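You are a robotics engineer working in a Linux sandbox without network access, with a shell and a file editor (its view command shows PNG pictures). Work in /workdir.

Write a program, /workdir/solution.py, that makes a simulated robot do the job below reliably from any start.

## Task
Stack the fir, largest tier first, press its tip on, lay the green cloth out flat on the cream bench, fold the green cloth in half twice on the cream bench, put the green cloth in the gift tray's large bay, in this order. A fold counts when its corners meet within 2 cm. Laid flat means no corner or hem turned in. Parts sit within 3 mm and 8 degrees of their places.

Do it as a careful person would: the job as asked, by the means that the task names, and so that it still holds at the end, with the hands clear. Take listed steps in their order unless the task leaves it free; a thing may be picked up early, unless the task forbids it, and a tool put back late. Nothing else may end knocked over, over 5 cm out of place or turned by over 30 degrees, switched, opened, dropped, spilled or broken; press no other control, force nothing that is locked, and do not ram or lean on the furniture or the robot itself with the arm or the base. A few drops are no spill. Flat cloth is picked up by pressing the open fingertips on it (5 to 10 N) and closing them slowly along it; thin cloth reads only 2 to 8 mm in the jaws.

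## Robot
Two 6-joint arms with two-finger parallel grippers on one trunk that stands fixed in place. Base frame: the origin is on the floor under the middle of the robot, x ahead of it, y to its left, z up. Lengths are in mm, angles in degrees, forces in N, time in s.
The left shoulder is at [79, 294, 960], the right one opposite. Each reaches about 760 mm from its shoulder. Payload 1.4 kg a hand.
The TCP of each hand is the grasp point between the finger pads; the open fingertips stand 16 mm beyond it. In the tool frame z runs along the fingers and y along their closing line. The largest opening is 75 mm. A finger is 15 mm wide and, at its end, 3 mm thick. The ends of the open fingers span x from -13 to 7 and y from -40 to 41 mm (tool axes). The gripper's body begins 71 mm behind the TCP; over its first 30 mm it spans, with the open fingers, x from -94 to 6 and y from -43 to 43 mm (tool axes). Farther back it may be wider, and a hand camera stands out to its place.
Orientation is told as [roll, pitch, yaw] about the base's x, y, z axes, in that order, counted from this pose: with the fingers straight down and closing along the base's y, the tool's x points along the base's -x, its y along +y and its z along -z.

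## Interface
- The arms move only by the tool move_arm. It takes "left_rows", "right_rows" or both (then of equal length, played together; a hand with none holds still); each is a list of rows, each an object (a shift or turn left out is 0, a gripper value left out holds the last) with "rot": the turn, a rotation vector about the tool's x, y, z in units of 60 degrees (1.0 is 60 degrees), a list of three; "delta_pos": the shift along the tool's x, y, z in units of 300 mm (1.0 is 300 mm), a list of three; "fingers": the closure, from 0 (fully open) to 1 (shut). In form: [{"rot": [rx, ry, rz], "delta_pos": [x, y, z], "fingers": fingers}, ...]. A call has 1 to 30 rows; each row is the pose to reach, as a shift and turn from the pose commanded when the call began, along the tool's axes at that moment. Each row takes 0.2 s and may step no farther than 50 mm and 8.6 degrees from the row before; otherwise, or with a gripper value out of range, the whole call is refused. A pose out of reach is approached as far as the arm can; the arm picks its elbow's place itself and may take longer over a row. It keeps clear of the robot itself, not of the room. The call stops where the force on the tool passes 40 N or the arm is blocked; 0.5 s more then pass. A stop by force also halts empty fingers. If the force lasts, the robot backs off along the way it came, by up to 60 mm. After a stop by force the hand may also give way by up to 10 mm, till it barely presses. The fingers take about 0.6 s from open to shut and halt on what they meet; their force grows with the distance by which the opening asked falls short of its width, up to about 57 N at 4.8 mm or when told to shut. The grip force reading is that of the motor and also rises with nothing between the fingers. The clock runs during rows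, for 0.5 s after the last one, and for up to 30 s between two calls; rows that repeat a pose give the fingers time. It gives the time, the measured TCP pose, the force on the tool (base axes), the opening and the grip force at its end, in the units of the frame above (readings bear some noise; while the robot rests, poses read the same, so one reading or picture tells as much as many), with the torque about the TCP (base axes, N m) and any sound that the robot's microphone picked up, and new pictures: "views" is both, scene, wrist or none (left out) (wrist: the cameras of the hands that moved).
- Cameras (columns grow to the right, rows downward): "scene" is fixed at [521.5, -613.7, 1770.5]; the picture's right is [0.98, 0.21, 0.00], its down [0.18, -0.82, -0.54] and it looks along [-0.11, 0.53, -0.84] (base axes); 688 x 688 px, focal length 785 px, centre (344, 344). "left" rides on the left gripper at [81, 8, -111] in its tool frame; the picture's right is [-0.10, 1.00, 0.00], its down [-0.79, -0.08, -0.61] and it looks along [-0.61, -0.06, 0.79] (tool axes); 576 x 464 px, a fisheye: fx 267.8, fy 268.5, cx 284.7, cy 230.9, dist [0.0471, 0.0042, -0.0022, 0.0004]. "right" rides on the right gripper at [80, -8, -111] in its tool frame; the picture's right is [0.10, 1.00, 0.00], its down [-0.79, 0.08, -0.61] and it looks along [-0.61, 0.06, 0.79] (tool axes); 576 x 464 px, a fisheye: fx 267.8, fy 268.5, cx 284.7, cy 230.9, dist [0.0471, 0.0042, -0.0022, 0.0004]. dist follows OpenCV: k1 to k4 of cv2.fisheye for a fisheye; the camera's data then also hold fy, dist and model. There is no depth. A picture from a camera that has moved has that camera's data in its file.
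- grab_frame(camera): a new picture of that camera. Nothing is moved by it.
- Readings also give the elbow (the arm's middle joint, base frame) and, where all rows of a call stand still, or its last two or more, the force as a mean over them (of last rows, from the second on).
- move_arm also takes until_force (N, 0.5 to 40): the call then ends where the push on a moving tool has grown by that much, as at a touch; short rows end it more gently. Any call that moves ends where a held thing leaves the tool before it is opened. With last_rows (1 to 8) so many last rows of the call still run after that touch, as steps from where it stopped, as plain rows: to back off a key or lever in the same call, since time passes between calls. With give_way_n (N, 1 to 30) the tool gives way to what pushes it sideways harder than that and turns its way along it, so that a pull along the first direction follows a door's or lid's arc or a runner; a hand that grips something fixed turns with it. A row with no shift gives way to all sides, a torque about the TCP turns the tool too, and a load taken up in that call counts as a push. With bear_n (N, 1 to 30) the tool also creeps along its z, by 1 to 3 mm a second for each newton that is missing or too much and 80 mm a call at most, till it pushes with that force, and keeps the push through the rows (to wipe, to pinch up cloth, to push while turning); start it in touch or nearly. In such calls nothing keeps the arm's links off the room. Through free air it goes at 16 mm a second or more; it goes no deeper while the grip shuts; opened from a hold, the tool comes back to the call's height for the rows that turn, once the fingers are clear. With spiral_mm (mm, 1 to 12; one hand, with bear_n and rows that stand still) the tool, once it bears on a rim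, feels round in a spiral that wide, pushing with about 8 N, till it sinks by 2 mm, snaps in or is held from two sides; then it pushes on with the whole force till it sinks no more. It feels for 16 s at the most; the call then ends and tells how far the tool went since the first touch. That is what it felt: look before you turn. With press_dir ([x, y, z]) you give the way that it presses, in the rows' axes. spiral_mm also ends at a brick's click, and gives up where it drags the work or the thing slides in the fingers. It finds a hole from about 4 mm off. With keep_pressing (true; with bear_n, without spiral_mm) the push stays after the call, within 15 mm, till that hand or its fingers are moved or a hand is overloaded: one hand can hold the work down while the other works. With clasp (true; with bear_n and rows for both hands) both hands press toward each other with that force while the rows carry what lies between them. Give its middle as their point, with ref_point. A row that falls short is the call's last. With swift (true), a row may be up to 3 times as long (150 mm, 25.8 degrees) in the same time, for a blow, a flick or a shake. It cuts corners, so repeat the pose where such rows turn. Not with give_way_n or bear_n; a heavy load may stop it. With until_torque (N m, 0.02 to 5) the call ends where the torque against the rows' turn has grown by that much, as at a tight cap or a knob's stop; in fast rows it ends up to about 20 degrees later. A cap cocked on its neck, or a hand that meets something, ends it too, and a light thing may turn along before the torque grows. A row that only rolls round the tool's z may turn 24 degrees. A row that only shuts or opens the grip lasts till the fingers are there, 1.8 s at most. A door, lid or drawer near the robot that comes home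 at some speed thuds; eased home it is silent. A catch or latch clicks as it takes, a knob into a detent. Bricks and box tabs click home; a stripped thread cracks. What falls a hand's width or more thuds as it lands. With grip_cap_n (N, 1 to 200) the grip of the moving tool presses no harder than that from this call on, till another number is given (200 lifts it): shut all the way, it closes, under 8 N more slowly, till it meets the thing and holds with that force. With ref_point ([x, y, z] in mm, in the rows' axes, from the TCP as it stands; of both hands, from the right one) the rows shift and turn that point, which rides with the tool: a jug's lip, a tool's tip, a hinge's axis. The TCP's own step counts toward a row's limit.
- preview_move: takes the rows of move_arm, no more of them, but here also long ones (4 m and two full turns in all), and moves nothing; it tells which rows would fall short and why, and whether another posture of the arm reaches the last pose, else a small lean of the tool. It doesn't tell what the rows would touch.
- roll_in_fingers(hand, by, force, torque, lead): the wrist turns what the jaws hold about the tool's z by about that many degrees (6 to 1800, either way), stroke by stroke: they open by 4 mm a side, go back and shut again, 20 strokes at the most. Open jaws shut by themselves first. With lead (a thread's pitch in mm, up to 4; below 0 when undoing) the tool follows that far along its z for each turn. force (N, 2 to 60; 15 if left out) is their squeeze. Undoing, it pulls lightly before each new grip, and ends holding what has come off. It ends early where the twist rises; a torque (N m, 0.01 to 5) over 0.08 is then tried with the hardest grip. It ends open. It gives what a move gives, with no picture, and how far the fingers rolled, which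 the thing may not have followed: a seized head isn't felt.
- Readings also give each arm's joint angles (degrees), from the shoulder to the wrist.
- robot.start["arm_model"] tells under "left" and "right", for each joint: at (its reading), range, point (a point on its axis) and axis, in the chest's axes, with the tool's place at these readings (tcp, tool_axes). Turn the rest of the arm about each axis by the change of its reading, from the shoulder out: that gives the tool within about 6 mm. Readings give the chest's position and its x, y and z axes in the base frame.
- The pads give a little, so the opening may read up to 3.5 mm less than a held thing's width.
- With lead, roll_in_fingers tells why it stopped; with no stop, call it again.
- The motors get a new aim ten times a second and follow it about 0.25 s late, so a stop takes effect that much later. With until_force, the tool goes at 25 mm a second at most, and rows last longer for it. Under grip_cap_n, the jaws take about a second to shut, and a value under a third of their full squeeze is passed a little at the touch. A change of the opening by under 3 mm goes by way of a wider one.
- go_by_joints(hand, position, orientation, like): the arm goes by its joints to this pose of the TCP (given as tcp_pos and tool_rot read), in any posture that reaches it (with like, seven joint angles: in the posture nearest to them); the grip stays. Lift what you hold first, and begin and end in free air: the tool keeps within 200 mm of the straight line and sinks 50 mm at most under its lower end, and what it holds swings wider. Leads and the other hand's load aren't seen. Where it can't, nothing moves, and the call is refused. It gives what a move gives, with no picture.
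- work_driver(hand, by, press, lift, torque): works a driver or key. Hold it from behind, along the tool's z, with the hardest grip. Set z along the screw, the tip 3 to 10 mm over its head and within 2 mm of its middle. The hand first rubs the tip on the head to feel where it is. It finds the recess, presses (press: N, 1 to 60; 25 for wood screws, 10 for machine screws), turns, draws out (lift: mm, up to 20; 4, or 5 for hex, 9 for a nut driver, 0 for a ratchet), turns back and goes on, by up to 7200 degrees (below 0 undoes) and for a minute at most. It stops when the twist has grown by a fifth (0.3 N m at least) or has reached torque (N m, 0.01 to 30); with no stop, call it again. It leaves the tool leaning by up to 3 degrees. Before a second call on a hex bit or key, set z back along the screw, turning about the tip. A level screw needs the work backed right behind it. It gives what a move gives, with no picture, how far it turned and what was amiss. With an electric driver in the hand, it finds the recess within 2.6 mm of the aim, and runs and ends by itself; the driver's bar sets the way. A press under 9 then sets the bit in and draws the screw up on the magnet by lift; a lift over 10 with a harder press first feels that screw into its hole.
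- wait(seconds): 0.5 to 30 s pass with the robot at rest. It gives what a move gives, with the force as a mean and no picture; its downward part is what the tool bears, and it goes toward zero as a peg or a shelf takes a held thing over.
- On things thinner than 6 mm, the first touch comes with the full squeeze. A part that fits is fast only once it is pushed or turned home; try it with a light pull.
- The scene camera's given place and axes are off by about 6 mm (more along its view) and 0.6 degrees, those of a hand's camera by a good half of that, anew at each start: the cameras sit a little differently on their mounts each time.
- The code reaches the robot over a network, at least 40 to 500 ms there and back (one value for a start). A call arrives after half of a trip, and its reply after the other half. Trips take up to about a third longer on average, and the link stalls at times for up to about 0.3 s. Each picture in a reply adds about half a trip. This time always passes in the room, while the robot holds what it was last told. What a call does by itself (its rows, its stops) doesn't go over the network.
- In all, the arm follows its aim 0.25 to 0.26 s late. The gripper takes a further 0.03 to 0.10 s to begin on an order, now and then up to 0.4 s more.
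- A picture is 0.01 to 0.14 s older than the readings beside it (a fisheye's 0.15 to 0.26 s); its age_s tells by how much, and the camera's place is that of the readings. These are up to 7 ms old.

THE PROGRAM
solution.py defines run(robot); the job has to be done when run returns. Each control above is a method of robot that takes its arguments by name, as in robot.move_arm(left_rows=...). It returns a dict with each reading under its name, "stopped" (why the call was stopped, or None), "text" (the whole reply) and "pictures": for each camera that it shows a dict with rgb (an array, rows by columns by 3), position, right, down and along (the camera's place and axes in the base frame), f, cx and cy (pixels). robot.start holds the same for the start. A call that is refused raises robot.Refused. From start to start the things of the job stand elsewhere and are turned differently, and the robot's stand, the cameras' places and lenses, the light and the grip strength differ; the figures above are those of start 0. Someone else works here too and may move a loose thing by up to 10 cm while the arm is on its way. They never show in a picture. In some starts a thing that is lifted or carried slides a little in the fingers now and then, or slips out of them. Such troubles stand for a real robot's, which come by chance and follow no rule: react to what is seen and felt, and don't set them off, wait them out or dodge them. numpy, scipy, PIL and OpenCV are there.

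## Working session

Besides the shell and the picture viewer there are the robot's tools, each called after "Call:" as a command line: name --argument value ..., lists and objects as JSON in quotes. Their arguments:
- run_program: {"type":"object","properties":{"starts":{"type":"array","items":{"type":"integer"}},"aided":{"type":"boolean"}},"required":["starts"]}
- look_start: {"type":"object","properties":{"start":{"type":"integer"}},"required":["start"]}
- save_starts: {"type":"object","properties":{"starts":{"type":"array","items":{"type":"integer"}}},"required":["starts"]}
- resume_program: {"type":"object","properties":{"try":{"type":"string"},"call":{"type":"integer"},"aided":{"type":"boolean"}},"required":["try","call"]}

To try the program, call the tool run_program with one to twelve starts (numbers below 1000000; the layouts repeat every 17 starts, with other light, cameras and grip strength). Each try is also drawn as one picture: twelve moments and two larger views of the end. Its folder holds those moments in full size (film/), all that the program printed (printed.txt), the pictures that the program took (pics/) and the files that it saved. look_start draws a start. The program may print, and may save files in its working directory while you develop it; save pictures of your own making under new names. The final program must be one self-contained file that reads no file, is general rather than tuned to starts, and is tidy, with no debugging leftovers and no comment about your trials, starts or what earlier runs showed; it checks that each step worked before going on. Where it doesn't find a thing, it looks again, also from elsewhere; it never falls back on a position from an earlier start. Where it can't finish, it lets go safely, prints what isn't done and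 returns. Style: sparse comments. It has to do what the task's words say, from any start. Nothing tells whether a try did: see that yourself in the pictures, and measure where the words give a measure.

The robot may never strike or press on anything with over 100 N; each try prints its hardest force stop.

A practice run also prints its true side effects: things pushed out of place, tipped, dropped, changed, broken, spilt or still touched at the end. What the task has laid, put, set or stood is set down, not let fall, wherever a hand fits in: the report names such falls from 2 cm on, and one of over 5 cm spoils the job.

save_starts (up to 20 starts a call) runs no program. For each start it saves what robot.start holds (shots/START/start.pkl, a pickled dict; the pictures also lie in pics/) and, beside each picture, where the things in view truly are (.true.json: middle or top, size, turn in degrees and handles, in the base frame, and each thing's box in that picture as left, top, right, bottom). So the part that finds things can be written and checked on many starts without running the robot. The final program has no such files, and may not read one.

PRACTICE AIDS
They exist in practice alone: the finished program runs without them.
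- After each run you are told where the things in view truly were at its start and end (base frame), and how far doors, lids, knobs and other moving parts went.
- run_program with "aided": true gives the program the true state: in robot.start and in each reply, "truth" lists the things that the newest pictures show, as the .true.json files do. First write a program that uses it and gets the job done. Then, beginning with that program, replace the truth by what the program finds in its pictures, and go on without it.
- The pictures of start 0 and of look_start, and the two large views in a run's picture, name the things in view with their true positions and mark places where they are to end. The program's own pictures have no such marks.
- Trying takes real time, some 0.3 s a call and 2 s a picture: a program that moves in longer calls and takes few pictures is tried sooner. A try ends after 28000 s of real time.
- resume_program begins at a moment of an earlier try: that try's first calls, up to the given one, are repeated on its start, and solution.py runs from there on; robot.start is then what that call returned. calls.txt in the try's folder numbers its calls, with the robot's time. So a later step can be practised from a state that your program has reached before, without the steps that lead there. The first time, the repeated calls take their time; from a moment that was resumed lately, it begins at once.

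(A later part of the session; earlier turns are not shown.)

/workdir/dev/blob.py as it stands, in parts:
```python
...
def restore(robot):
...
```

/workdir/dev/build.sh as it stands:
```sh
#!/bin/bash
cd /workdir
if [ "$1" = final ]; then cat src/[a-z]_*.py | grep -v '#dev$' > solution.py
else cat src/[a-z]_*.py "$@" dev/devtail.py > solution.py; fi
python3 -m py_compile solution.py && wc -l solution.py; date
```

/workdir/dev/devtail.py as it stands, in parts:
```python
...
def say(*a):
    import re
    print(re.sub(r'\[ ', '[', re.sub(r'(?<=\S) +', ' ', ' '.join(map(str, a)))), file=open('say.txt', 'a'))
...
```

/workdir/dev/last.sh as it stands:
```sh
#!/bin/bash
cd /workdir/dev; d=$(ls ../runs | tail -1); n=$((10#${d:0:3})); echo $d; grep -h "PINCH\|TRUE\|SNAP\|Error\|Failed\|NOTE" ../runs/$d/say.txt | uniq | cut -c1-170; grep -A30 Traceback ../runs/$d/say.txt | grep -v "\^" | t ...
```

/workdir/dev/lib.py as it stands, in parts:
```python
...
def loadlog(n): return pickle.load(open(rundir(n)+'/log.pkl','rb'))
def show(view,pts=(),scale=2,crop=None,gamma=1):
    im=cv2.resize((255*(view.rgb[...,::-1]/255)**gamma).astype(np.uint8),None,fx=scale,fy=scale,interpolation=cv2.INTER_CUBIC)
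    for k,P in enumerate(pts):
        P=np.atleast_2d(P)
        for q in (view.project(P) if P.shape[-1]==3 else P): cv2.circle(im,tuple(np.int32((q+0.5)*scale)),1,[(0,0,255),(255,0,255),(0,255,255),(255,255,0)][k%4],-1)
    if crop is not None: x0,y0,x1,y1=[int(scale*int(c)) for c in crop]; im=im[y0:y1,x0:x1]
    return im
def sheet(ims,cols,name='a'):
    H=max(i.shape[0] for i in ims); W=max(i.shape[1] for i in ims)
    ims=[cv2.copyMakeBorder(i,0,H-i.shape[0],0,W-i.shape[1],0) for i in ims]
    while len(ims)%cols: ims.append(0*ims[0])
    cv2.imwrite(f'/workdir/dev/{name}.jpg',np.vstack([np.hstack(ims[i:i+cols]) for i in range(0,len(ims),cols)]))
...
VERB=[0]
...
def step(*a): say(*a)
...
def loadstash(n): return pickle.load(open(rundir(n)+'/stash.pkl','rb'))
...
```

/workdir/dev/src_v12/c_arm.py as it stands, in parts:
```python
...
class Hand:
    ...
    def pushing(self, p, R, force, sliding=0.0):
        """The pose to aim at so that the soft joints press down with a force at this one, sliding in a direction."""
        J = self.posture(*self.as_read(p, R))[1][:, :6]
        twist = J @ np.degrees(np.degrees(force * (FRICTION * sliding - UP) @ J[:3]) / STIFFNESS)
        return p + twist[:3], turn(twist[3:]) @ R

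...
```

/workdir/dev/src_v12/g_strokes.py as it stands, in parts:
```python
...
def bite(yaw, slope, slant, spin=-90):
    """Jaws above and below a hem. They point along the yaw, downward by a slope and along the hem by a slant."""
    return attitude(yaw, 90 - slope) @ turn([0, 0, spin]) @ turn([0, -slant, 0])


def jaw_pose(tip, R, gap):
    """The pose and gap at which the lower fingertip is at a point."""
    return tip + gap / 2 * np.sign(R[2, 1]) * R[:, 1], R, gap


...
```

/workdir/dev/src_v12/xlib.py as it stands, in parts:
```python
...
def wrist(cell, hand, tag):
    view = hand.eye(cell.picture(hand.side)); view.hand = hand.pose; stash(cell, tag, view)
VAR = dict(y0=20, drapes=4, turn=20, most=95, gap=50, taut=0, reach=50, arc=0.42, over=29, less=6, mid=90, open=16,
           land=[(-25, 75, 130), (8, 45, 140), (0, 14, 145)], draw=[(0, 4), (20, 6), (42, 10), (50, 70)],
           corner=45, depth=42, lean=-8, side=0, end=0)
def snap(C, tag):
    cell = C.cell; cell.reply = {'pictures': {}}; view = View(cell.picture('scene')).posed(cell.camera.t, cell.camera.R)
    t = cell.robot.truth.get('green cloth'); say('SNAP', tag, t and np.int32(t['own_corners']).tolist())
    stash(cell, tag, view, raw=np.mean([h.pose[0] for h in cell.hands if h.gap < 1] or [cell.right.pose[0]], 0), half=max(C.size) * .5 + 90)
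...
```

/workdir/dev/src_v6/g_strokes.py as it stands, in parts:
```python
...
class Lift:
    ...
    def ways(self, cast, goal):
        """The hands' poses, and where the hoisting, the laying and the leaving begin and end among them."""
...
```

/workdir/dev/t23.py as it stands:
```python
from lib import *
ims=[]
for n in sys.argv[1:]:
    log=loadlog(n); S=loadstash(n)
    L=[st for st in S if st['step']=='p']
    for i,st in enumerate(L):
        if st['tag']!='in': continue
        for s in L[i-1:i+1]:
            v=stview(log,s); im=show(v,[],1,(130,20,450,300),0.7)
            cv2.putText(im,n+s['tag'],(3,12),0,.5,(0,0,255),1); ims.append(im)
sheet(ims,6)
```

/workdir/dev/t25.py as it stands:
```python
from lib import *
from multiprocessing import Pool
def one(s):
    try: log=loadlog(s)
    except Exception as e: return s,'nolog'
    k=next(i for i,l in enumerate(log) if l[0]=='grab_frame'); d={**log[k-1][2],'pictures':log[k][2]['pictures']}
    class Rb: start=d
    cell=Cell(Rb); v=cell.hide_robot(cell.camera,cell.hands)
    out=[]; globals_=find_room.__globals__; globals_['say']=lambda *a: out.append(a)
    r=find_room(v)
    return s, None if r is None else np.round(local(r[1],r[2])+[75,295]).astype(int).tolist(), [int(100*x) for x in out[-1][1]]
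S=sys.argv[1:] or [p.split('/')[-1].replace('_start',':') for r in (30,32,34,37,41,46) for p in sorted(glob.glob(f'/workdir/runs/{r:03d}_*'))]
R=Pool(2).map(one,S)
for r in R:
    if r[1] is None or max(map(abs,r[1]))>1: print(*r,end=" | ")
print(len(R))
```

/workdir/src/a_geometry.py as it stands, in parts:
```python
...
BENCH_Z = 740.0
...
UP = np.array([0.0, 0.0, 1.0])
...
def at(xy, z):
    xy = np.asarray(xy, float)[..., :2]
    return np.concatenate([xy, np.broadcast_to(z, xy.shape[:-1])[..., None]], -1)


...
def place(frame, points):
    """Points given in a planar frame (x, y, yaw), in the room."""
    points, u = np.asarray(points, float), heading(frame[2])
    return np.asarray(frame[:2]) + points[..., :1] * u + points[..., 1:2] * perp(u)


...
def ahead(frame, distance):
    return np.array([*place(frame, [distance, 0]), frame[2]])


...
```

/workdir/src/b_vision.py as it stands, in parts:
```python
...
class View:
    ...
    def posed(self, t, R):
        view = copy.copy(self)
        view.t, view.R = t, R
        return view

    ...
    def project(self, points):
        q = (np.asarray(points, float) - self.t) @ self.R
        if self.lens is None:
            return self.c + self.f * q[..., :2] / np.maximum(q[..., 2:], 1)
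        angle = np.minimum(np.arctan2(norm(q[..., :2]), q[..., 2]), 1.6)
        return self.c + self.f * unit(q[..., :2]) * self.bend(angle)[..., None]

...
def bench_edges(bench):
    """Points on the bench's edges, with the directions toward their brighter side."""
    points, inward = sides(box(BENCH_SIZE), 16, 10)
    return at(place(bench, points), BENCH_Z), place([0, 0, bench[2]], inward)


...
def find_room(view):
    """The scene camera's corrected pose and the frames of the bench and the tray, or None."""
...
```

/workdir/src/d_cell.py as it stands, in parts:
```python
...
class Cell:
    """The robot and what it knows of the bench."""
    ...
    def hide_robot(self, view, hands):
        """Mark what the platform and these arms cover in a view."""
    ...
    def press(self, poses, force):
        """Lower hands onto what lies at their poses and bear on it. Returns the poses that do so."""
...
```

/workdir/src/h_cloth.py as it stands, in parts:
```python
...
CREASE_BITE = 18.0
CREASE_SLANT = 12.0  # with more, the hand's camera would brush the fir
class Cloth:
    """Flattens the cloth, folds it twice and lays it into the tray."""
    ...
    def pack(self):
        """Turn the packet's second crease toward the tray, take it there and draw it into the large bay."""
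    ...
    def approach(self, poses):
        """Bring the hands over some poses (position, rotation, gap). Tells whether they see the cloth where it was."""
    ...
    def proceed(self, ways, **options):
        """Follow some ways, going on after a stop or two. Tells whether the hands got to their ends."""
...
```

```bash
cd /workdir/dev; cat > t27.py <<'E'
from lib import *
ims=[]
for s in sys.argv[1:]:
    log=loadlog(s); k=next(i for i,l in enumerate(log) if l[0]=='grab_frame'); d={**log[k-1][2],'pictures':log[k][2]['pictures']}
    class Rb: start=d
    cell=Cell(Rb); v=cell.hide_robot(cell.camera,cell.hands)
    S=next(st for st in loadstash(s) if st['tag']=='look'); old=v.posed(S['t'],S['R'])
    VERB[0]=1; r=find_room(v); VERB[0]=0
    P=bench_edges(S['bench'])[0]; Q=bench_edges(r[1])[0]
    ims+=[show(v,[old.project(P),r[0].project(Q)],scale=6,crop=(max(0,q[0]-25),q[1]-35,q[0]+25,q[1]+35),gamma=.7) for q in old.project(at(place(S['bench'],[[-290,y] for y in (-400,-150,150,400)]),740))]
sheet(ims,4)
E
python3 t27.py 34:44 | sed 's/np.float64//g'
```

```text
   room fits [((0.84), (1.0)), ((0.84), (1.0)), ((0.84), (1.0)), ((0.38), (0.68)), ((0.77), (0.97)), ((0.83), (1.0)), ((0.36), (0.67)), ((0.36), (0.67)), ((0.36), (0.67)), ((0.42), (0.94)), ((0.44), (0.96)), ((0.44), (0.96))]
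   tray fit 0.84 1.0
   joint [(0.92), (0.91), (0.89), (0.9), (0.92)]
```

View /workdir/dev/a.jpg

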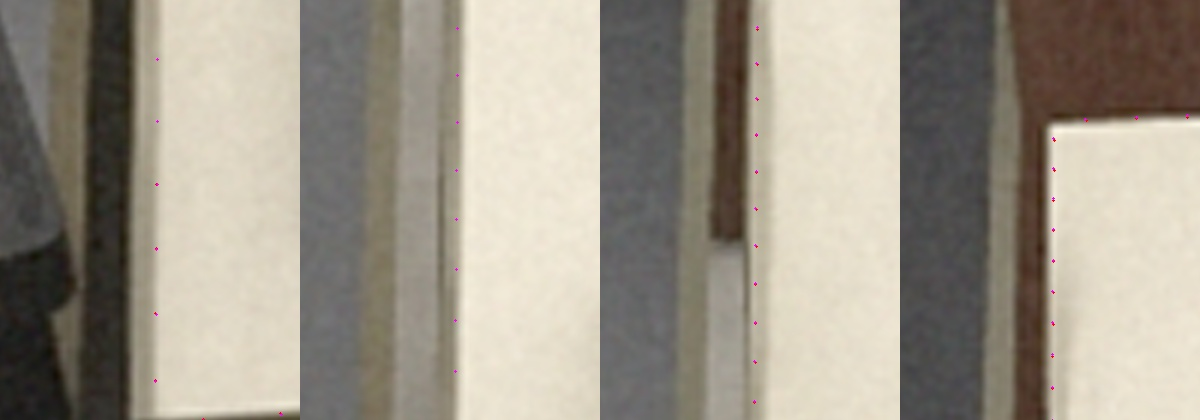

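```bash
cd /workdir/dev; (python3 t25.py > o1.txt 2>&1 &); cat an16.py; python3 an16.py 34 37 41 46 2>&1 | cut -c1-150 | head -60; python3 t23.py 46:81 46:80 46:83 46:84 46:86
```

```text
# crease grip: tip height, width, and corner offsets (packet frame: u toward crease 2, v toward crease 1) before/after
from lib import *
import re
def rel(T,frame):
    P=T[:,:2]; c=frame[:2]; u=heading(frame[2]); v=perp(u); m=P[:2].mean(0)
    u=u*np.sign((c-m)@u); v=v*np.sign((c-m)@v)
    return ' '.join('%3.0f,%3.0f'%((q-P[1])@u,(q-P[1])@v) for q in P[[0,2,3]])+' <%2.0f>'%cdist(P,P).max()
for run in sys.argv[1:]:
  for d in sorted(glob.glob(f'/workdir/runs/{int(run):03d}_*')):
    L=open(d+'/say.txt').read().split('\n'); stp=''; out=''; last=None; g=None
    for i,l in enumerate(L):
        if l.startswith('STEP'):
            stp=l[5:]
            if stp=='p': out=rel(*last)+' |'
        if l.startswith('SHEET'): fr=np.array(l[7:l.index(']')].split(),float)
        if l.startswith('TRUE'): last=np.array(eval(l[5:l.index(']]')+2])),fr
        if l.startswith('NOTE') and '=' in l and stp=='p': out+=' '+l[5:]
        if l.startswith('PINCH') and stp=='p':
            j=max(k for k in range(i) if 'shows' in L[k]); tr=[x for x in L[j:i] if x.startswith(' ') and ' r t ' in x]
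            z=[float(re.findall(r'\[([^\]]*)\]',x)[0].split()[2]) for x in tr]; F=[float(re.findall(r'\[([^\]]*)\]',x)[2].split()[2]) for x in tr]
            if g is None: out+=rel(*last)+' |'
            g=1; out+=' dz%4.1f F%2.0f w%s%s'%(z[-2]-z[-3],F[-2],l[7:-1],'STOP'*any('stopped' in x for x in tr))
    if g: print(run,d.split('start')[1],out,'|',rel(*last))
34 23  -3,  3  -8,  3   2,  4 <10> | -5,  3  -7,  1   3,  4 <11> | dz 4.1 F 2 w1.6 |  -3,  4  -4, 14  35,  7 <40>
34 28  -2,  5   1, -1   3, 15 <16> | -2,  4   3, -6   6, 11 <17> | dz 1.8 F 0 w2.6 |  -1,  4   2, -3   4, 21 <24>
34 32  -4,  2  -1, -6   4, -6 <11> | -4,  2   0, -7   5, -8 <13> | dz 3.1 F 2 w2.0 |  -1,  0   3, -6   8, -7 <11>
34 40  -5,  2  -9,  4  -1,  1 <10> | -5,  1  -7,  1   0, -2 < 8> | dz 2.0 F-0 w3.5 |  -4,  2  -1,  3   7, -0 <11>
34 41  -3,  4  -1, -3  11, -6 <17> | -4,  5  -2, -3  12, -8 <21> | dz 4.8 F 1 w2.9 |  -3,  3   4, -1  17, -6 <22>
34 42  -9,  7 -22,  4  -2, 19 <24> | -9,  8 -22,  4  -2, 16 <24> | dz 2.9 F 1 w1.5 | -10, 10 -23,  8  17, 24 <42>
34 43  -0,  2  -2, -3   5, 10 <15> | -0,  3  -2, -4   8,  4 <12> | dz 3.7 F 1 w3.1 |  -2,  3   1, -1  13,  1 <15>
34 44  -2,  4  -3, -3   4,  3 < 9> | -1,  4   0,-10   4,  4 <15> | dz 3.7 F 1 w3.0 |  -1,  4   4, -9   9,  6 <16>
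34 45 -15, 16 -26,  2  -0,-14 <34> |-16, 16 -25,  1   3,-15 <36> | dz 3.2 F 1 w2.6 | -18, 14 -27,  0   3,-14 <35>
34 46  -6,  4 -14, -1  -3, -1 <14> | -6,  4 -13, -2  -2, -3 <13> | dz 2.4 F 1 w2.6 |  -4,  3  -5, -3   7, -3 <13>
34 47  -1,  3  -9, -6  -3, -3 <12> | -1,  2  -8, -9  -2, -6 <13> | dz 2.7 F 1 w0.0 dz 2.7 F 1 w3.2 |   0,  2  -0, -8  13, -8 <16>
34 48  -2,  3  -9,  1  -1, 10 <12> | -2,  4  -9,  1  -5, 16 <17> | dz 3.1 F 1 w0.0 dz 3.2 F 1 w2.3 |   0,  3  -7,  3   6, 19 <21>
37 53  -6,  4  -8,  2  -3,  5 < 8> | -5,  3  -6,  0  -0,  2 < 6> | dz 1.8 F 0 w3.0 |  -3,  3   0,  1   8, -0 <11>
37 55  -3,  3 -10,  1   1,  6 <12> | -4,  3 -10,  0   1,  5 <12> | dz 2.1 F 1 w2.6 |  -3,  2  -2,  1   7,  6 <11>
37 57  -1,  4   3,  1  10, -2 <13> | -1,  3   5, -2  12, -4 <15> | dz 1.0 F 0 w3.4 |  -2,  3   5,  1  11,  0 <13>
37 59  -1,  4  -7,  5   1,  9 < 9> | -2,  5  -7,  4   1,  8 < 9> | dz 1.8 F 1 w3.1 |  -2,  4  -1,  4  10,  6 <12>
37 60  -6,  3 -11,  2  -1,  4 <11> | -7,  3  -9,  1   2,  1 <11> | dz 1.6 F 0 w2.7 |  -3,  2  -1,  3   8,  2 <11>
37 61  -5,  3  -6,  4   3,  0 <10> | -6,  2  -5,  2   4, -3 <11> | dz 1.7 F 1 w3.2 |  -5,  2   0,  3   9, -1 <14>
37 62  -1,  4  -9,  5  -4,  7 <10> | -1,  4  -8,  4  -2,  5 < 9> | dz 1.0 F 1 w2.4 |  -1,  4  -1,  6   5,  5 < 7>
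37 63  -3,  3 -10,  5  -0,  5 <11> | -4,  3  -8,  2   3,  0 <11> | dz 0.5 F 1 w2.5 |  -3,  3  -1,  2   8,  3 <11>
37 64  -4,  3  -8,  8  -0,  4 <11> | -5,  3  -8,  6   1,  2 <10> | dz 1.0 F 1 w3.3 |  -3,  3  -0,  8   8,  4 <11>
37 65  -4,  3  -9,  6  -1, 11 <11> | -4,  4  -8,  4  -0,  7 < 9> | dz 1.5 F 1 w2.7 |  -2,  2  -2,  4   5,  8 < 9>
41 58  -6,  3 -15,  5  -3,  6 <16> | -7,  4 -15,  6  -2,  6 <16> | dz 3.1 F 1 w2.6 |  -4,  2  -9,  6   9,  4 <18>
41 66  -4, -0  -6, -2   1, -3 < 7> | -5, -0  -5, -4   3, -7 <11> | dz 2.2 F 0 w3.0 |  -3, -0   0, -1   9, -5 <13>
41 67  -2,  2   1,  0   7,  5 < 9> | -3,  3   1, -1   9,  1 <12> | dz 1.6 F 1 w3.4 |  -3,  2   3, -1  10,  1 <13>
41 68  -7,  5 -12,  6   2,  5 <14> | -8,  4 -12,  5   3,  3 <14> | dz 3.1 F 1 w2.8 |  -5,  5  -6,  5   9,  5 <15>
41 69  -1,  3  -9,  2  -1,  2 < 9> | -2,  3  -8,  0  -0,  1 < 8> | dz 1.1 F 1 w2.6 |  -2,  2   0,  1   7,  1 < 9>
41 71  -6,  1  -7,  4   3,  0 <11> | -7,  1  -7,  3   5, -2 <13> | dz 1.0 F 2 w3.8 |  -4, -0  -1,  4   8,  1 <12>
41 72  -3,  3  -3, -1   3, -3 < 8> | -3,  4  -2, -1   7, -6 <14> | dz 1.3 F 0 w3.4 |  -5,  4   1, -1   9, -3 <16>
41 74  -1,  4  19,  6  22, 11 <24> | -1,  4  19,  5  22, 10 <24> | dz 2.3 F 1 w1.9 |   0,  3  29,  4  33,  7 <33>
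41 76  -3,  6  -5, -0   3,  1 < 8> | -3,  6  -3, -2   4,  0 < 9> | dz 0.8 F 1 w2.7 |  -2,  5   1, -0   7,  3 < 9>
41 77  -5,  4  -7,  2   2,  9 <11> | -5,  4  -7, -0   3,  7 <12> | dz 2.0 F 1 w3.0 |  -4,  3  -2, -1  11,  4 <15>
41 78  -4,  2  -9, 11   4,  7 <14> | -4,  2  -9, 10   5,  4 <14> | dz 2.2 F 1 w2.9 |  -3,  1  -2,  9  12,  4 <16>
46 79  -2,  4  -5,  5   1,  9 < 9> | -3,  3  -4,  2   2,  7 < 8> | dz 1.2 F-0 w2.9 |  -1,  3  -1,  3   6,  5 < 8>
46 80  -5,  4 -14,  1  -1, -3 <14> | -6,  6 -12,  1   0, -4 <13> | dz 2.0 F 1 w2.7 |  -5,  4  -4, -1  10, -6 <17>
46 81  -2,  5  -9,  1   2,  6 <12> | -3,  6  -5, -7   2,  7 <16> | dz 2.0 F 1 w1.7 dz 1.8 F 2 w1.7 |   1,  4  -2,  5  23, 22 <32>
46 82  -3,  3  17,  6 214,-12 <217> | -3,  3  18,  5 215,-15 <219> | dz 0.8 F 1 w0.0 dz 1.1 F 0 w0.0 dz 0.5 F 2 w0.0 dz 2.3 F 1 w0.0 dz 0.7 F 2 w3.1 |
46 83 -14,  3   6, -2   9, -5 <25> |-14,  2   6, -2  10, -4 <25> | dz 1.9 F 1 w3.4 | -15,  3   1,  2   5, -1 <20>
46 84  -2,  2  -7,  4  -0,  5 < 8> | -3,  3  -7,  2   1,  2 < 8> | dz 1.1 F 1 w3.4 |  -2,  2  -1,  1   5, -0 < 7>
46 86  -1,  2  -5,  1  -1,  1 < 5> | -3,  2  -5, -1   1, -3 < 6> | dz 1.3 F 1 w2.3 |  -1,  2   1,  1   7, -1 < 9>
46 87  -1,  3  -7,  3   1,  7 < 9> | -1,  3  -5,  2   4,  4 < 9> | dz 1.7 F 1 w2.5 |  -1,  2   0,  3   8,  6 <10>
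46 88  -3,  2  -4,  5   6,  2 <10> | -5,  2  -4,  3   8,  1 <13> | dz 1.3 F-0 w2.5 |  -4,  2  -0,  3  10,  1 <14>
46 89  -4,  3  -9,  6  -1,  5 <11> | -4,  3  -8,  6   1,  3 <10> | dz 1.4 F 0 w3.4 |  -2,  1  -1,  5   5,  4 < 8>
```

View /workdir/dev/a.jpg

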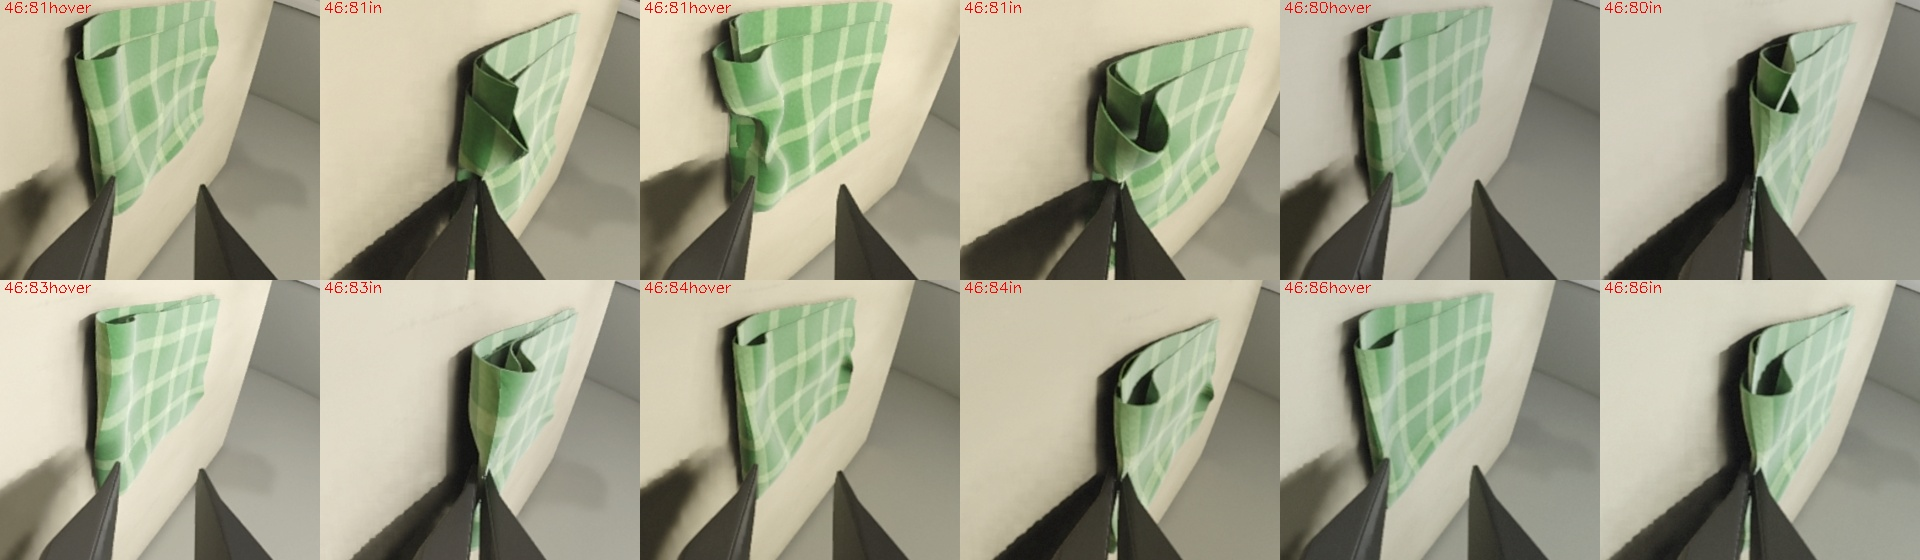

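```bash
cd /workdir; grep -n -B3 -A22 "\. 238 " runs/046_start81/say.txt | cut -c1-130; cat > dev/x13.py <<'E'
def experiment(robot):
    global CREASE_BITE
    cell, cloth, L = restore(robot); step('p')
    VAR.update(pack=(90., 32)); CREASE_BITE = 28.
    cloth.pack()
E
dev/build.sh dev/xlib.py dev/blob.py dev/x13.py
```

```text
457-  . 236 l t 514.3 n 4 [363.7 -6.1 743.5] e [-3.1 1.3 3.9] F [-2.4 2.9 5.9] w 0.0 
458-   lags [array([-1.3, 2.2, -2.5])]
459-  . 237 l t 515.8 n 4 [363.5 -7.3 790.3] e [-0.2 -1.1 0.3] F [0.3 0.8 -0.8] w 0.0 
460:  . 238 l t 522.1 n 28 [368.2 -0.4 909.6] e [0.2 0.6 -0.7] F [1.1 -1.7 0.1] w 75.0 
461-   glance left 66 / 86 twist [3.5 -17.9 4.6 -1.3 -4.1 2.9] x [0.6 -0.7 -0.4 0.1 0. -0.1] sd [2.8 2.9 2.4] [1.4 1.4 1.5]
462-SHEET [414.2 44.7 89.7] [30] [185. 157. 189. 150.] area 0.953
463-TRUE [[350, 134, 741], [344, 131, 741], [337, 136, 741], [351, 129, 745]] 0.28 768.0
464-hidden 35
465-NOTE bay447
466-nose [413.7 -48.8 89.7] 256.2463691370193 24.815831312061523
467-  . 239 l t 527.5 n 21 [255.2 391.2 985.6] e [0.3 0.4 0.6] F [0.2 -0.3 0.1] w 75.0 
468-  . 240 r t 532.1 n 19 [414.4 -53.8 802.3] e [0.7 -1. 0.2] F [-0.3 -0.2 0.8] w 44.8 
469-   glance right 37 / 40 twist [9.8 -16.1 -4.1 -1.1 1.6 -1.2] x [-1. 0.4 -0.7 0.1 0.7 -0.1] sd [4.7 3.2 4.5] [3. 1.2 1.6]
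470-   shows 23 1.0
471-  . 241 r t 534.0 n 5 [414. -53. 769.9] e [0.2 -0.2 0.8] F [-0.6 -0.3 1.1] w 44.8 
472-  . 242 r t 535.7 n 5 [413.2 -53.8 760.1] e [-0.3 0.7 1.8] F [-1.9 -2.3 4.1] w 44.8 
473-  . 243 r t 539.8 n 17 [414.2 -19.4 762.1] e [0.3 -0.5 -0.1] F [-0.6 -1.1 1.3] w 44.8 
474-  . 244 r t 542.9 n 12 [414.7 -28. 748.4] e [0.9 2.7 3.4] F [-0.1 0.7 2.7] w 1.7 
475-PINCH [1.7]
476-  . 246 r t 546.5 n 14 [414.4 -52.5 801.1] e [0.6 0.3 -0.9] F [0.6 0.3 -1. ] w 45.4 
477-  . 247 r t 549.8 n 13 [254.5 -388.8 986.1] e [-0.3 2.1 1.1] F [-0.2 -0.3 -0.7] w 45.4 
478-  . 248 l t 555.2 n 23 [374.5 -1.1 911.7] e [0.1 0.4 1.3] F [-2.4 2.8 -0.9] w 75.0 
479-   glance left 66 / 85 twist [4.1 -18.6 4.3 -1.1 -4.1 2.8] x [-0.3 -0.9 -0.1 -0.1 0.1 -0.1] sd [1.7 1.6 1.6] [1.3 1.1 1.3]
480-SHEET [413.9 49.9 90.5] [13] [179. 160. 166. 143.] area 0.896
481-TRUE [[350, 134, 741], [344, 132, 741], [333, 134, 742], [350, 127, 744]] 0.26 770.0
482-hidden 29
2369 solution.py
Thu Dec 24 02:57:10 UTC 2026
```

Call:
resume_program --try "046_start81" --call 238 --aided true

```text
start 81: the program ran to its end; ended at 567 s after 16 calls; force stops 0; side effects: none; picture: runs/049_start81/film.png
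truly, at the start (base frame, mm): largest fir tier middle [333.0, -121.0, 748.0], turned -88.0 degrees; large fir tier middle [541.0, -78.0, 748.0], turned 85.0 degrees; middle fir tier middle [263.0, -8.0, 748.0], turned -1.0 degrees; small fir tier middle [352.0, -41.0, 748.0], turned 48.0 degrees; smallest fir tier middle [480.0, 8.0, 748.0], turned 116.0 degrees; fir tip middle [393.0, -120.0, 755.0], turned 9.0 degrees; green cloth middle [378.0, 235.0, 742.0], its own corners [[210.0, 365.0, 741.0], [454.0, 210.0, 742.0], [566.0, 125.0, 741.0], [426.0, 264.0, 741.0]], 65% lying open; cream bench top [457.0, 5.0, 740.0], turned -90.0 degrees; gift tray's large bay top [432.0, -290.0, 745.0], turned -90.0 degrees; fir tree foot middle [267.0, -240.0, 809.0], turned -90.0 degrees; gift tray middle [382.0, -290.0, 755.0], turned -90.0 degrees
truly, at the end (base frame, mm): largest fir tier middle [268.0, -241.0, 787.0], turned -147.0 degrees; large fir tier middle [268.0, -241.0, 804.0], turned 15.0 degrees; middle fir tier middle [268.0, -241.0, 821.0], turned -45.0 degrees; small fir tier middle [268.0, -241.0, 838.0], turned 11.0 degrees; smallest fir tier middle [267.0, -241.0, 855.0], turned 33.0 degrees; fir tip middle [267.0, -241.0, 879.0], turned -6.0 degrees; green cloth middle [429.0, -265.0, 750.0], its own corners [[347.0, -179.0, 757.0], [342.0, -180.0, 756.0], [348.0, -180.0, 761.0], [363.0, -211.0, 749.0]], 26% lying open; cream bench top [457.0, 5.0, 740.0], turned -90.0 degrees; gift tray's large bay top [432.0, -290.0, 745.0], turned -90.0 degrees; gift tray middle [382.0, -290.0, 755.0], turned -90.0 degrees; fir tree foot middle [267.0, -241.0, 809.0], turned -90.0 degrees
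```

```bash
cd /workdir; cat dev/o1.txt; dev/last.sh 380 4
```

```text
030:17 [2, 0] [99, 99, 99, 99, 99] | 030:32 [2, 0] [100, 100, 100, 100, 100] | 032:32 [2, 0] [100, 100, 100, 100, 100] | 032:36 [2, 0] [100, 100, 100, 100, 100] | 034:32 [2, 0] [100, 100, 100, 100, 100] | 034:41 [2, -1] [100, 100, 100, 100, 100] | 034:44 [-4, 1] [92, 91, 89, 90, 92] | 037:58 [2, 0] [100, 100, 100, 100, 100] | 041:58 [2, 0] [100, 100, 100, 100, 100] | 041:66 [2, 0] [100, 100, 100, 100, 100] | 041:68 [2, 0] [100, 100, 100, 100, 100] | 041:71 [2, 0] [99, 99, 99, 99, 99] | 046:85 [2, 0] [97, 97, 97, 97, 97] | 72
049_start81
NOTE bay447
PINCH [2.0]
TRUE [[354, -194, 757], [349, -195, 756], [355, -195, 761], [370, -226, 749]] 0.26 776.0
NOTE peer
TRUE [[354, -194, 757], [349, -195, 756], [355, -195, 761], [370, -226, 749]] 0.26 776.0
NOTE bay110
NOTE chk-15-5,6
```

View /workdir/dev/a.jpg

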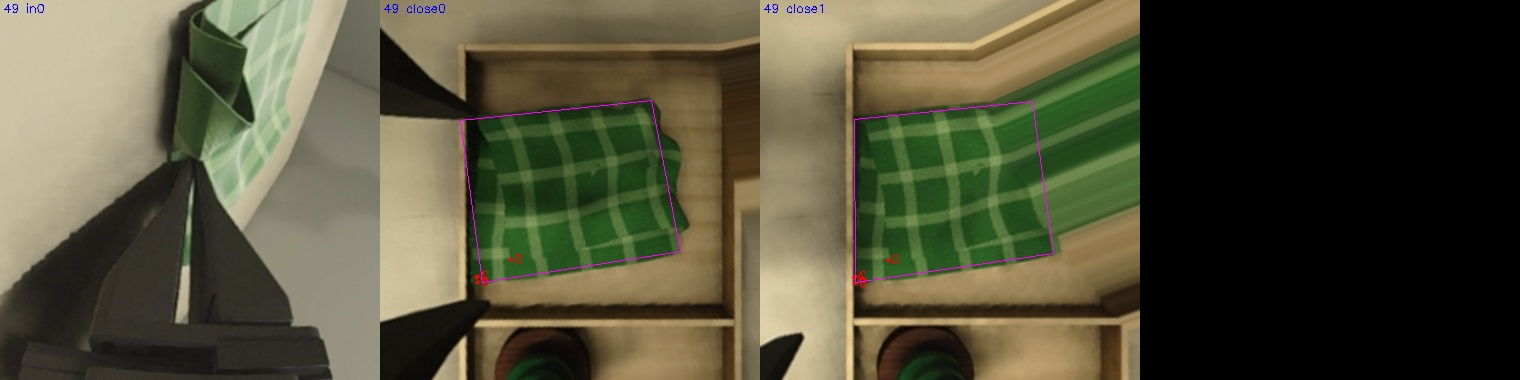

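```bash
cd /workdir; cat > dev/x13.py <<'E'
def take_top(self, nose, slope):
    cell, hand = self.cell, self.cell.right
    V = VAR; R = bite(nose[2], V['slope'], CREASE_SLANT, 90); G = 14 + V['inner']
    first = jaw_pose(at(ahead(nose, -14), BENCH_Z + 3), R, G)
    if not self.approach({hand: first}): return False
    offset = (cell.press({hand: first[:2]}, V['force'])[hand][0] - first[0]) * UP
    say('NOTE torque', hand.torque @ R[:, 0] * 100); wrist(cell, hand, 'press')
    way = [jaw_pose(at(ahead(nose, V['inner'] - g), BENCH_Z + 3) + offset, R, g) for g in np.linspace(G, 0, 10)[1:]]
    self.proceed({hand: [(*hand.pushing(p, R, V['force']), g) for p, R, g in way]}, rest=2)
    say('PINCH', [hand.width]); wrist(cell, hand, 'in'); snap(self, 'shut')
    return True
def experiment(robot):
    global CREASE_BITE
    cell, cloth, L = restore(robot); step('p')
    VAR.update(pack=(90., 86), slope=86, inner=42, force=5); CREASE_BITE = 40.
    Cloth.take_crease = take_top
    cloth.pack()
E
dev/build.sh dev/xlib.py dev/blob.py dev/x13.py
```

```text
2381 solution.py
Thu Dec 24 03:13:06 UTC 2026
```

Call:
resume_program --try "046_start81" --call 238 --aided true

```text
start 81: the program ran to its end; ended at 562 s after 17 calls; force stops 0; side effects: none; picture: runs/050_start81/film.png
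truly, at the start (base frame, mm): largest fir tier middle [333.0, -121.0, 748.0], turned -88.0 degrees; large fir tier middle [541.0, -78.0, 748.0], turned 85.0 degrees; middle fir tier middle [263.0, -8.0, 748.0], turned -1.0 degrees; small fir tier middle [352.0, -41.0, 748.0], turned 48.0 degrees; smallest fir tier middle [480.0, 8.0, 748.0], turned 116.0 degrees; fir tip middle [393.0, -120.0, 755.0], turned 9.0 degrees; green cloth middle [378.0, 235.0, 742.0], its own corners [[210.0, 365.0, 741.0], [454.0, 210.0, 742.0], [566.0, 125.0, 741.0], [426.0, 264.0, 741.0]], 65% lying open; cream bench top [457.0, 5.0, 740.0], turned -90.0 degrees; gift tray's large bay top [432.0, -290.0, 745.0], turned -90.0 degrees; fir tree foot middle [267.0, -240.0, 809.0], turned -90.0 degrees; gift tray middle [382.0, -290.0, 755.0], turned -90.0 degrees
truly, at the end (base frame, mm): largest fir tier middle [268.0, -241.0, 787.0], turned -147.0 degrees; large fir tier middle [268.0, -241.0, 804.0], turned 15.0 degrees; middle fir tier middle [268.0, -241.0, 821.0], turned -45.0 degrees; small fir tier middle [268.0, -241.0, 838.0], turned 11.0 degrees; smallest fir tier middle [267.0, -241.0, 855.0], turned 33.0 degrees; fir tip middle [267.0, -241.0, 879.0], turned -6.0 degrees; green cloth middle [447.0, -275.0, 748.0], its own corners [[372.0, -181.0, 746.0], [370.0, -181.0, 746.0], [383.0, -179.0, 748.0], [397.0, -196.0, 749.0]], 28% lying open; cream bench top [457.0, 5.0, 740.0], turned -90.0 degrees; gift tray's large bay top [432.0, -290.0, 745.0], turned -90.0 degrees; gift tray middle [382.0, -290.0, 755.0], turned -90.0 degrees; fir tree foot middle [267.0, -241.0, 809.0], turned -90.0 degrees
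```

```bash
cd /workdir; dev/last.sh 380 5
```

```text
050_start81
NOTE bay447
NOTE torque 14.710150047370869
PINCH [4.9]
SNAP shut [[341, 151, 741], [336, 148, 741], [327, 153, 741], [342, 143, 743]]
TRUE [[379, -196, 746], [377, -196, 746], [390, -194, 748], [404, -211, 749]] 0.28 771.0
NOTE peer
TRUE [[379, -196, 746], [377, -196, 746], [390, -194, 748], [404, -211, 749]] 0.28 771.0
NOTE bay110
NOTE chk+0+0,10
```

View /workdir/dev/a.jpg

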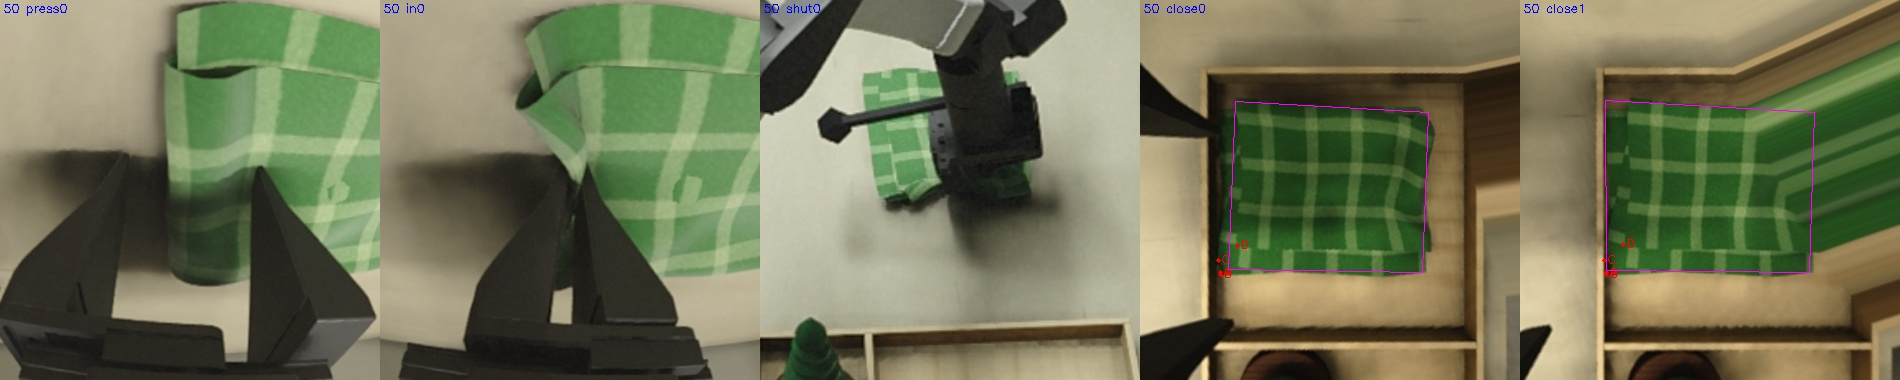

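```bash
cd /workdir; cat >> dev/x13.py <<'E'
_proceed = Cloth.proceed
def proceed(self, ways, **o):
    (hand, way), = ways.items()
    if len(way) == 20:
        for k in range(0, 20, 4):
            r = _proceed(self, {hand: way[k:k + 4]}, **o); snap(self, 'haul'); wrist(self.cell, hand, 'w')
        return r
    return _proceed(self, ways, **o)
Cloth.proceed = proceed
E
dev/build.sh dev/xlib.py dev/blob.py dev/x13.py
```

```text
2390 solution.py
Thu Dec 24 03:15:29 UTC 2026
```

Call:
resume_program --try "046_start81" --call 238 --aided true

```text
start 81: the program ran to its end; ended at 568 s after 30 calls; force stops 0; side effects: none; picture: runs/051_start81/film.png
truly, at the start (base frame, mm): largest fir tier middle [333.0, -121.0, 748.0], turned -88.0 degrees; large fir tier middle [541.0, -78.0, 748.0], turned 85.0 degrees; middle fir tier middle [263.0, -8.0, 748.0], turned -1.0 degrees; small fir tier middle [352.0, -41.0, 748.0], turned 48.0 degrees; smallest fir tier middle [480.0, 8.0, 748.0], turned 116.0 degrees; fir tip middle [393.0, -120.0, 755.0], turned 9.0 degrees; green cloth middle [378.0, 235.0, 742.0], its own corners [[210.0, 365.0, 741.0], [454.0, 210.0, 742.0], [566.0, 125.0, 741.0], [426.0, 264.0, 741.0]], 65% lying open; cream bench top [457.0, 5.0, 740.0], turned -90.0 degrees; gift tray's large bay top [432.0, -290.0, 745.0], turned -90.0 degrees; fir tree foot middle [267.0, -240.0, 809.0], turned -90.0 degrees; gift tray middle [382.0, -290.0, 755.0], turned -90.0 degrees
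truly, at the end (base frame, mm): largest fir tier middle [268.0, -241.0, 787.0], turned -147.0 degrees; large fir tier middle [268.0, -241.0, 804.0], turned 15.0 degrees; middle fir tier middle [268.0, -241.0, 821.0], turned -45.0 degrees; small fir tier middle [268.0, -241.0, 838.0], turned 11.0 degrees; smallest fir tier middle [267.0, -241.0, 855.0], turned 33.0 degrees; fir tip middle [267.0, -241.0, 879.0], turned -6.0 degrees; green cloth middle [449.0, -275.0, 749.0], its own corners [[373.0, -181.0, 746.0], [371.0, -182.0, 746.0], [384.0, -179.0, 748.0], [401.0, -197.0, 749.0]], 28% lying open; cream bench top [457.0, 5.0, 740.0], turned -90.0 degrees; gift tray's large bay top [432.0, -290.0, 745.0], turned -90.0 degrees; gift tray middle [382.0, -290.0, 755.0], turned -90.0 degrees; fir tree foot middle [267.0, -241.0, 809.0], turned -90.0 degrees
```

```bash
cd /workdir; dev/last.sh 320 6 haul,w,close
```

```text
051_start81
NOTE bay447
NOTE torque 17.14016748875363
PINCH [4.3]
SNAP shut [[341, 151, 741], [335, 149, 741], [328, 153, 741], [343, 142, 744]]
SNAP haul [[368, 87, 741], [362, 84, 741], [363, 86, 742], [379, 69, 744]]
SNAP haul [[381, 9, 741], [375, 6, 741], [376, 8, 742], [393, -10, 744]]
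SNAP haul [[381, -55, 741], [376, -58, 741], [384, -55, 743], [401, -74, 744]]
SNAP haul [[372, -128, 741], [367, -130, 741], [379, -125, 742], [397, -143, 748]]
SNAP haul [[373, -181, 746], [371, -182, 746], [384, -179, 748], [401, -197, 749]]
TRUE [[380, -196, 746], [378, -197, 746], [391, -194, 748], [408, -212, 749]] 0.28 773.0
NOTE peer
TRUE [[380, -196, 746], [378, -197, 746], [391, -194, 748], [408, -212, 749]] 0.28 773.0
NOTE bay110
NOTE chk+0+2,13
```

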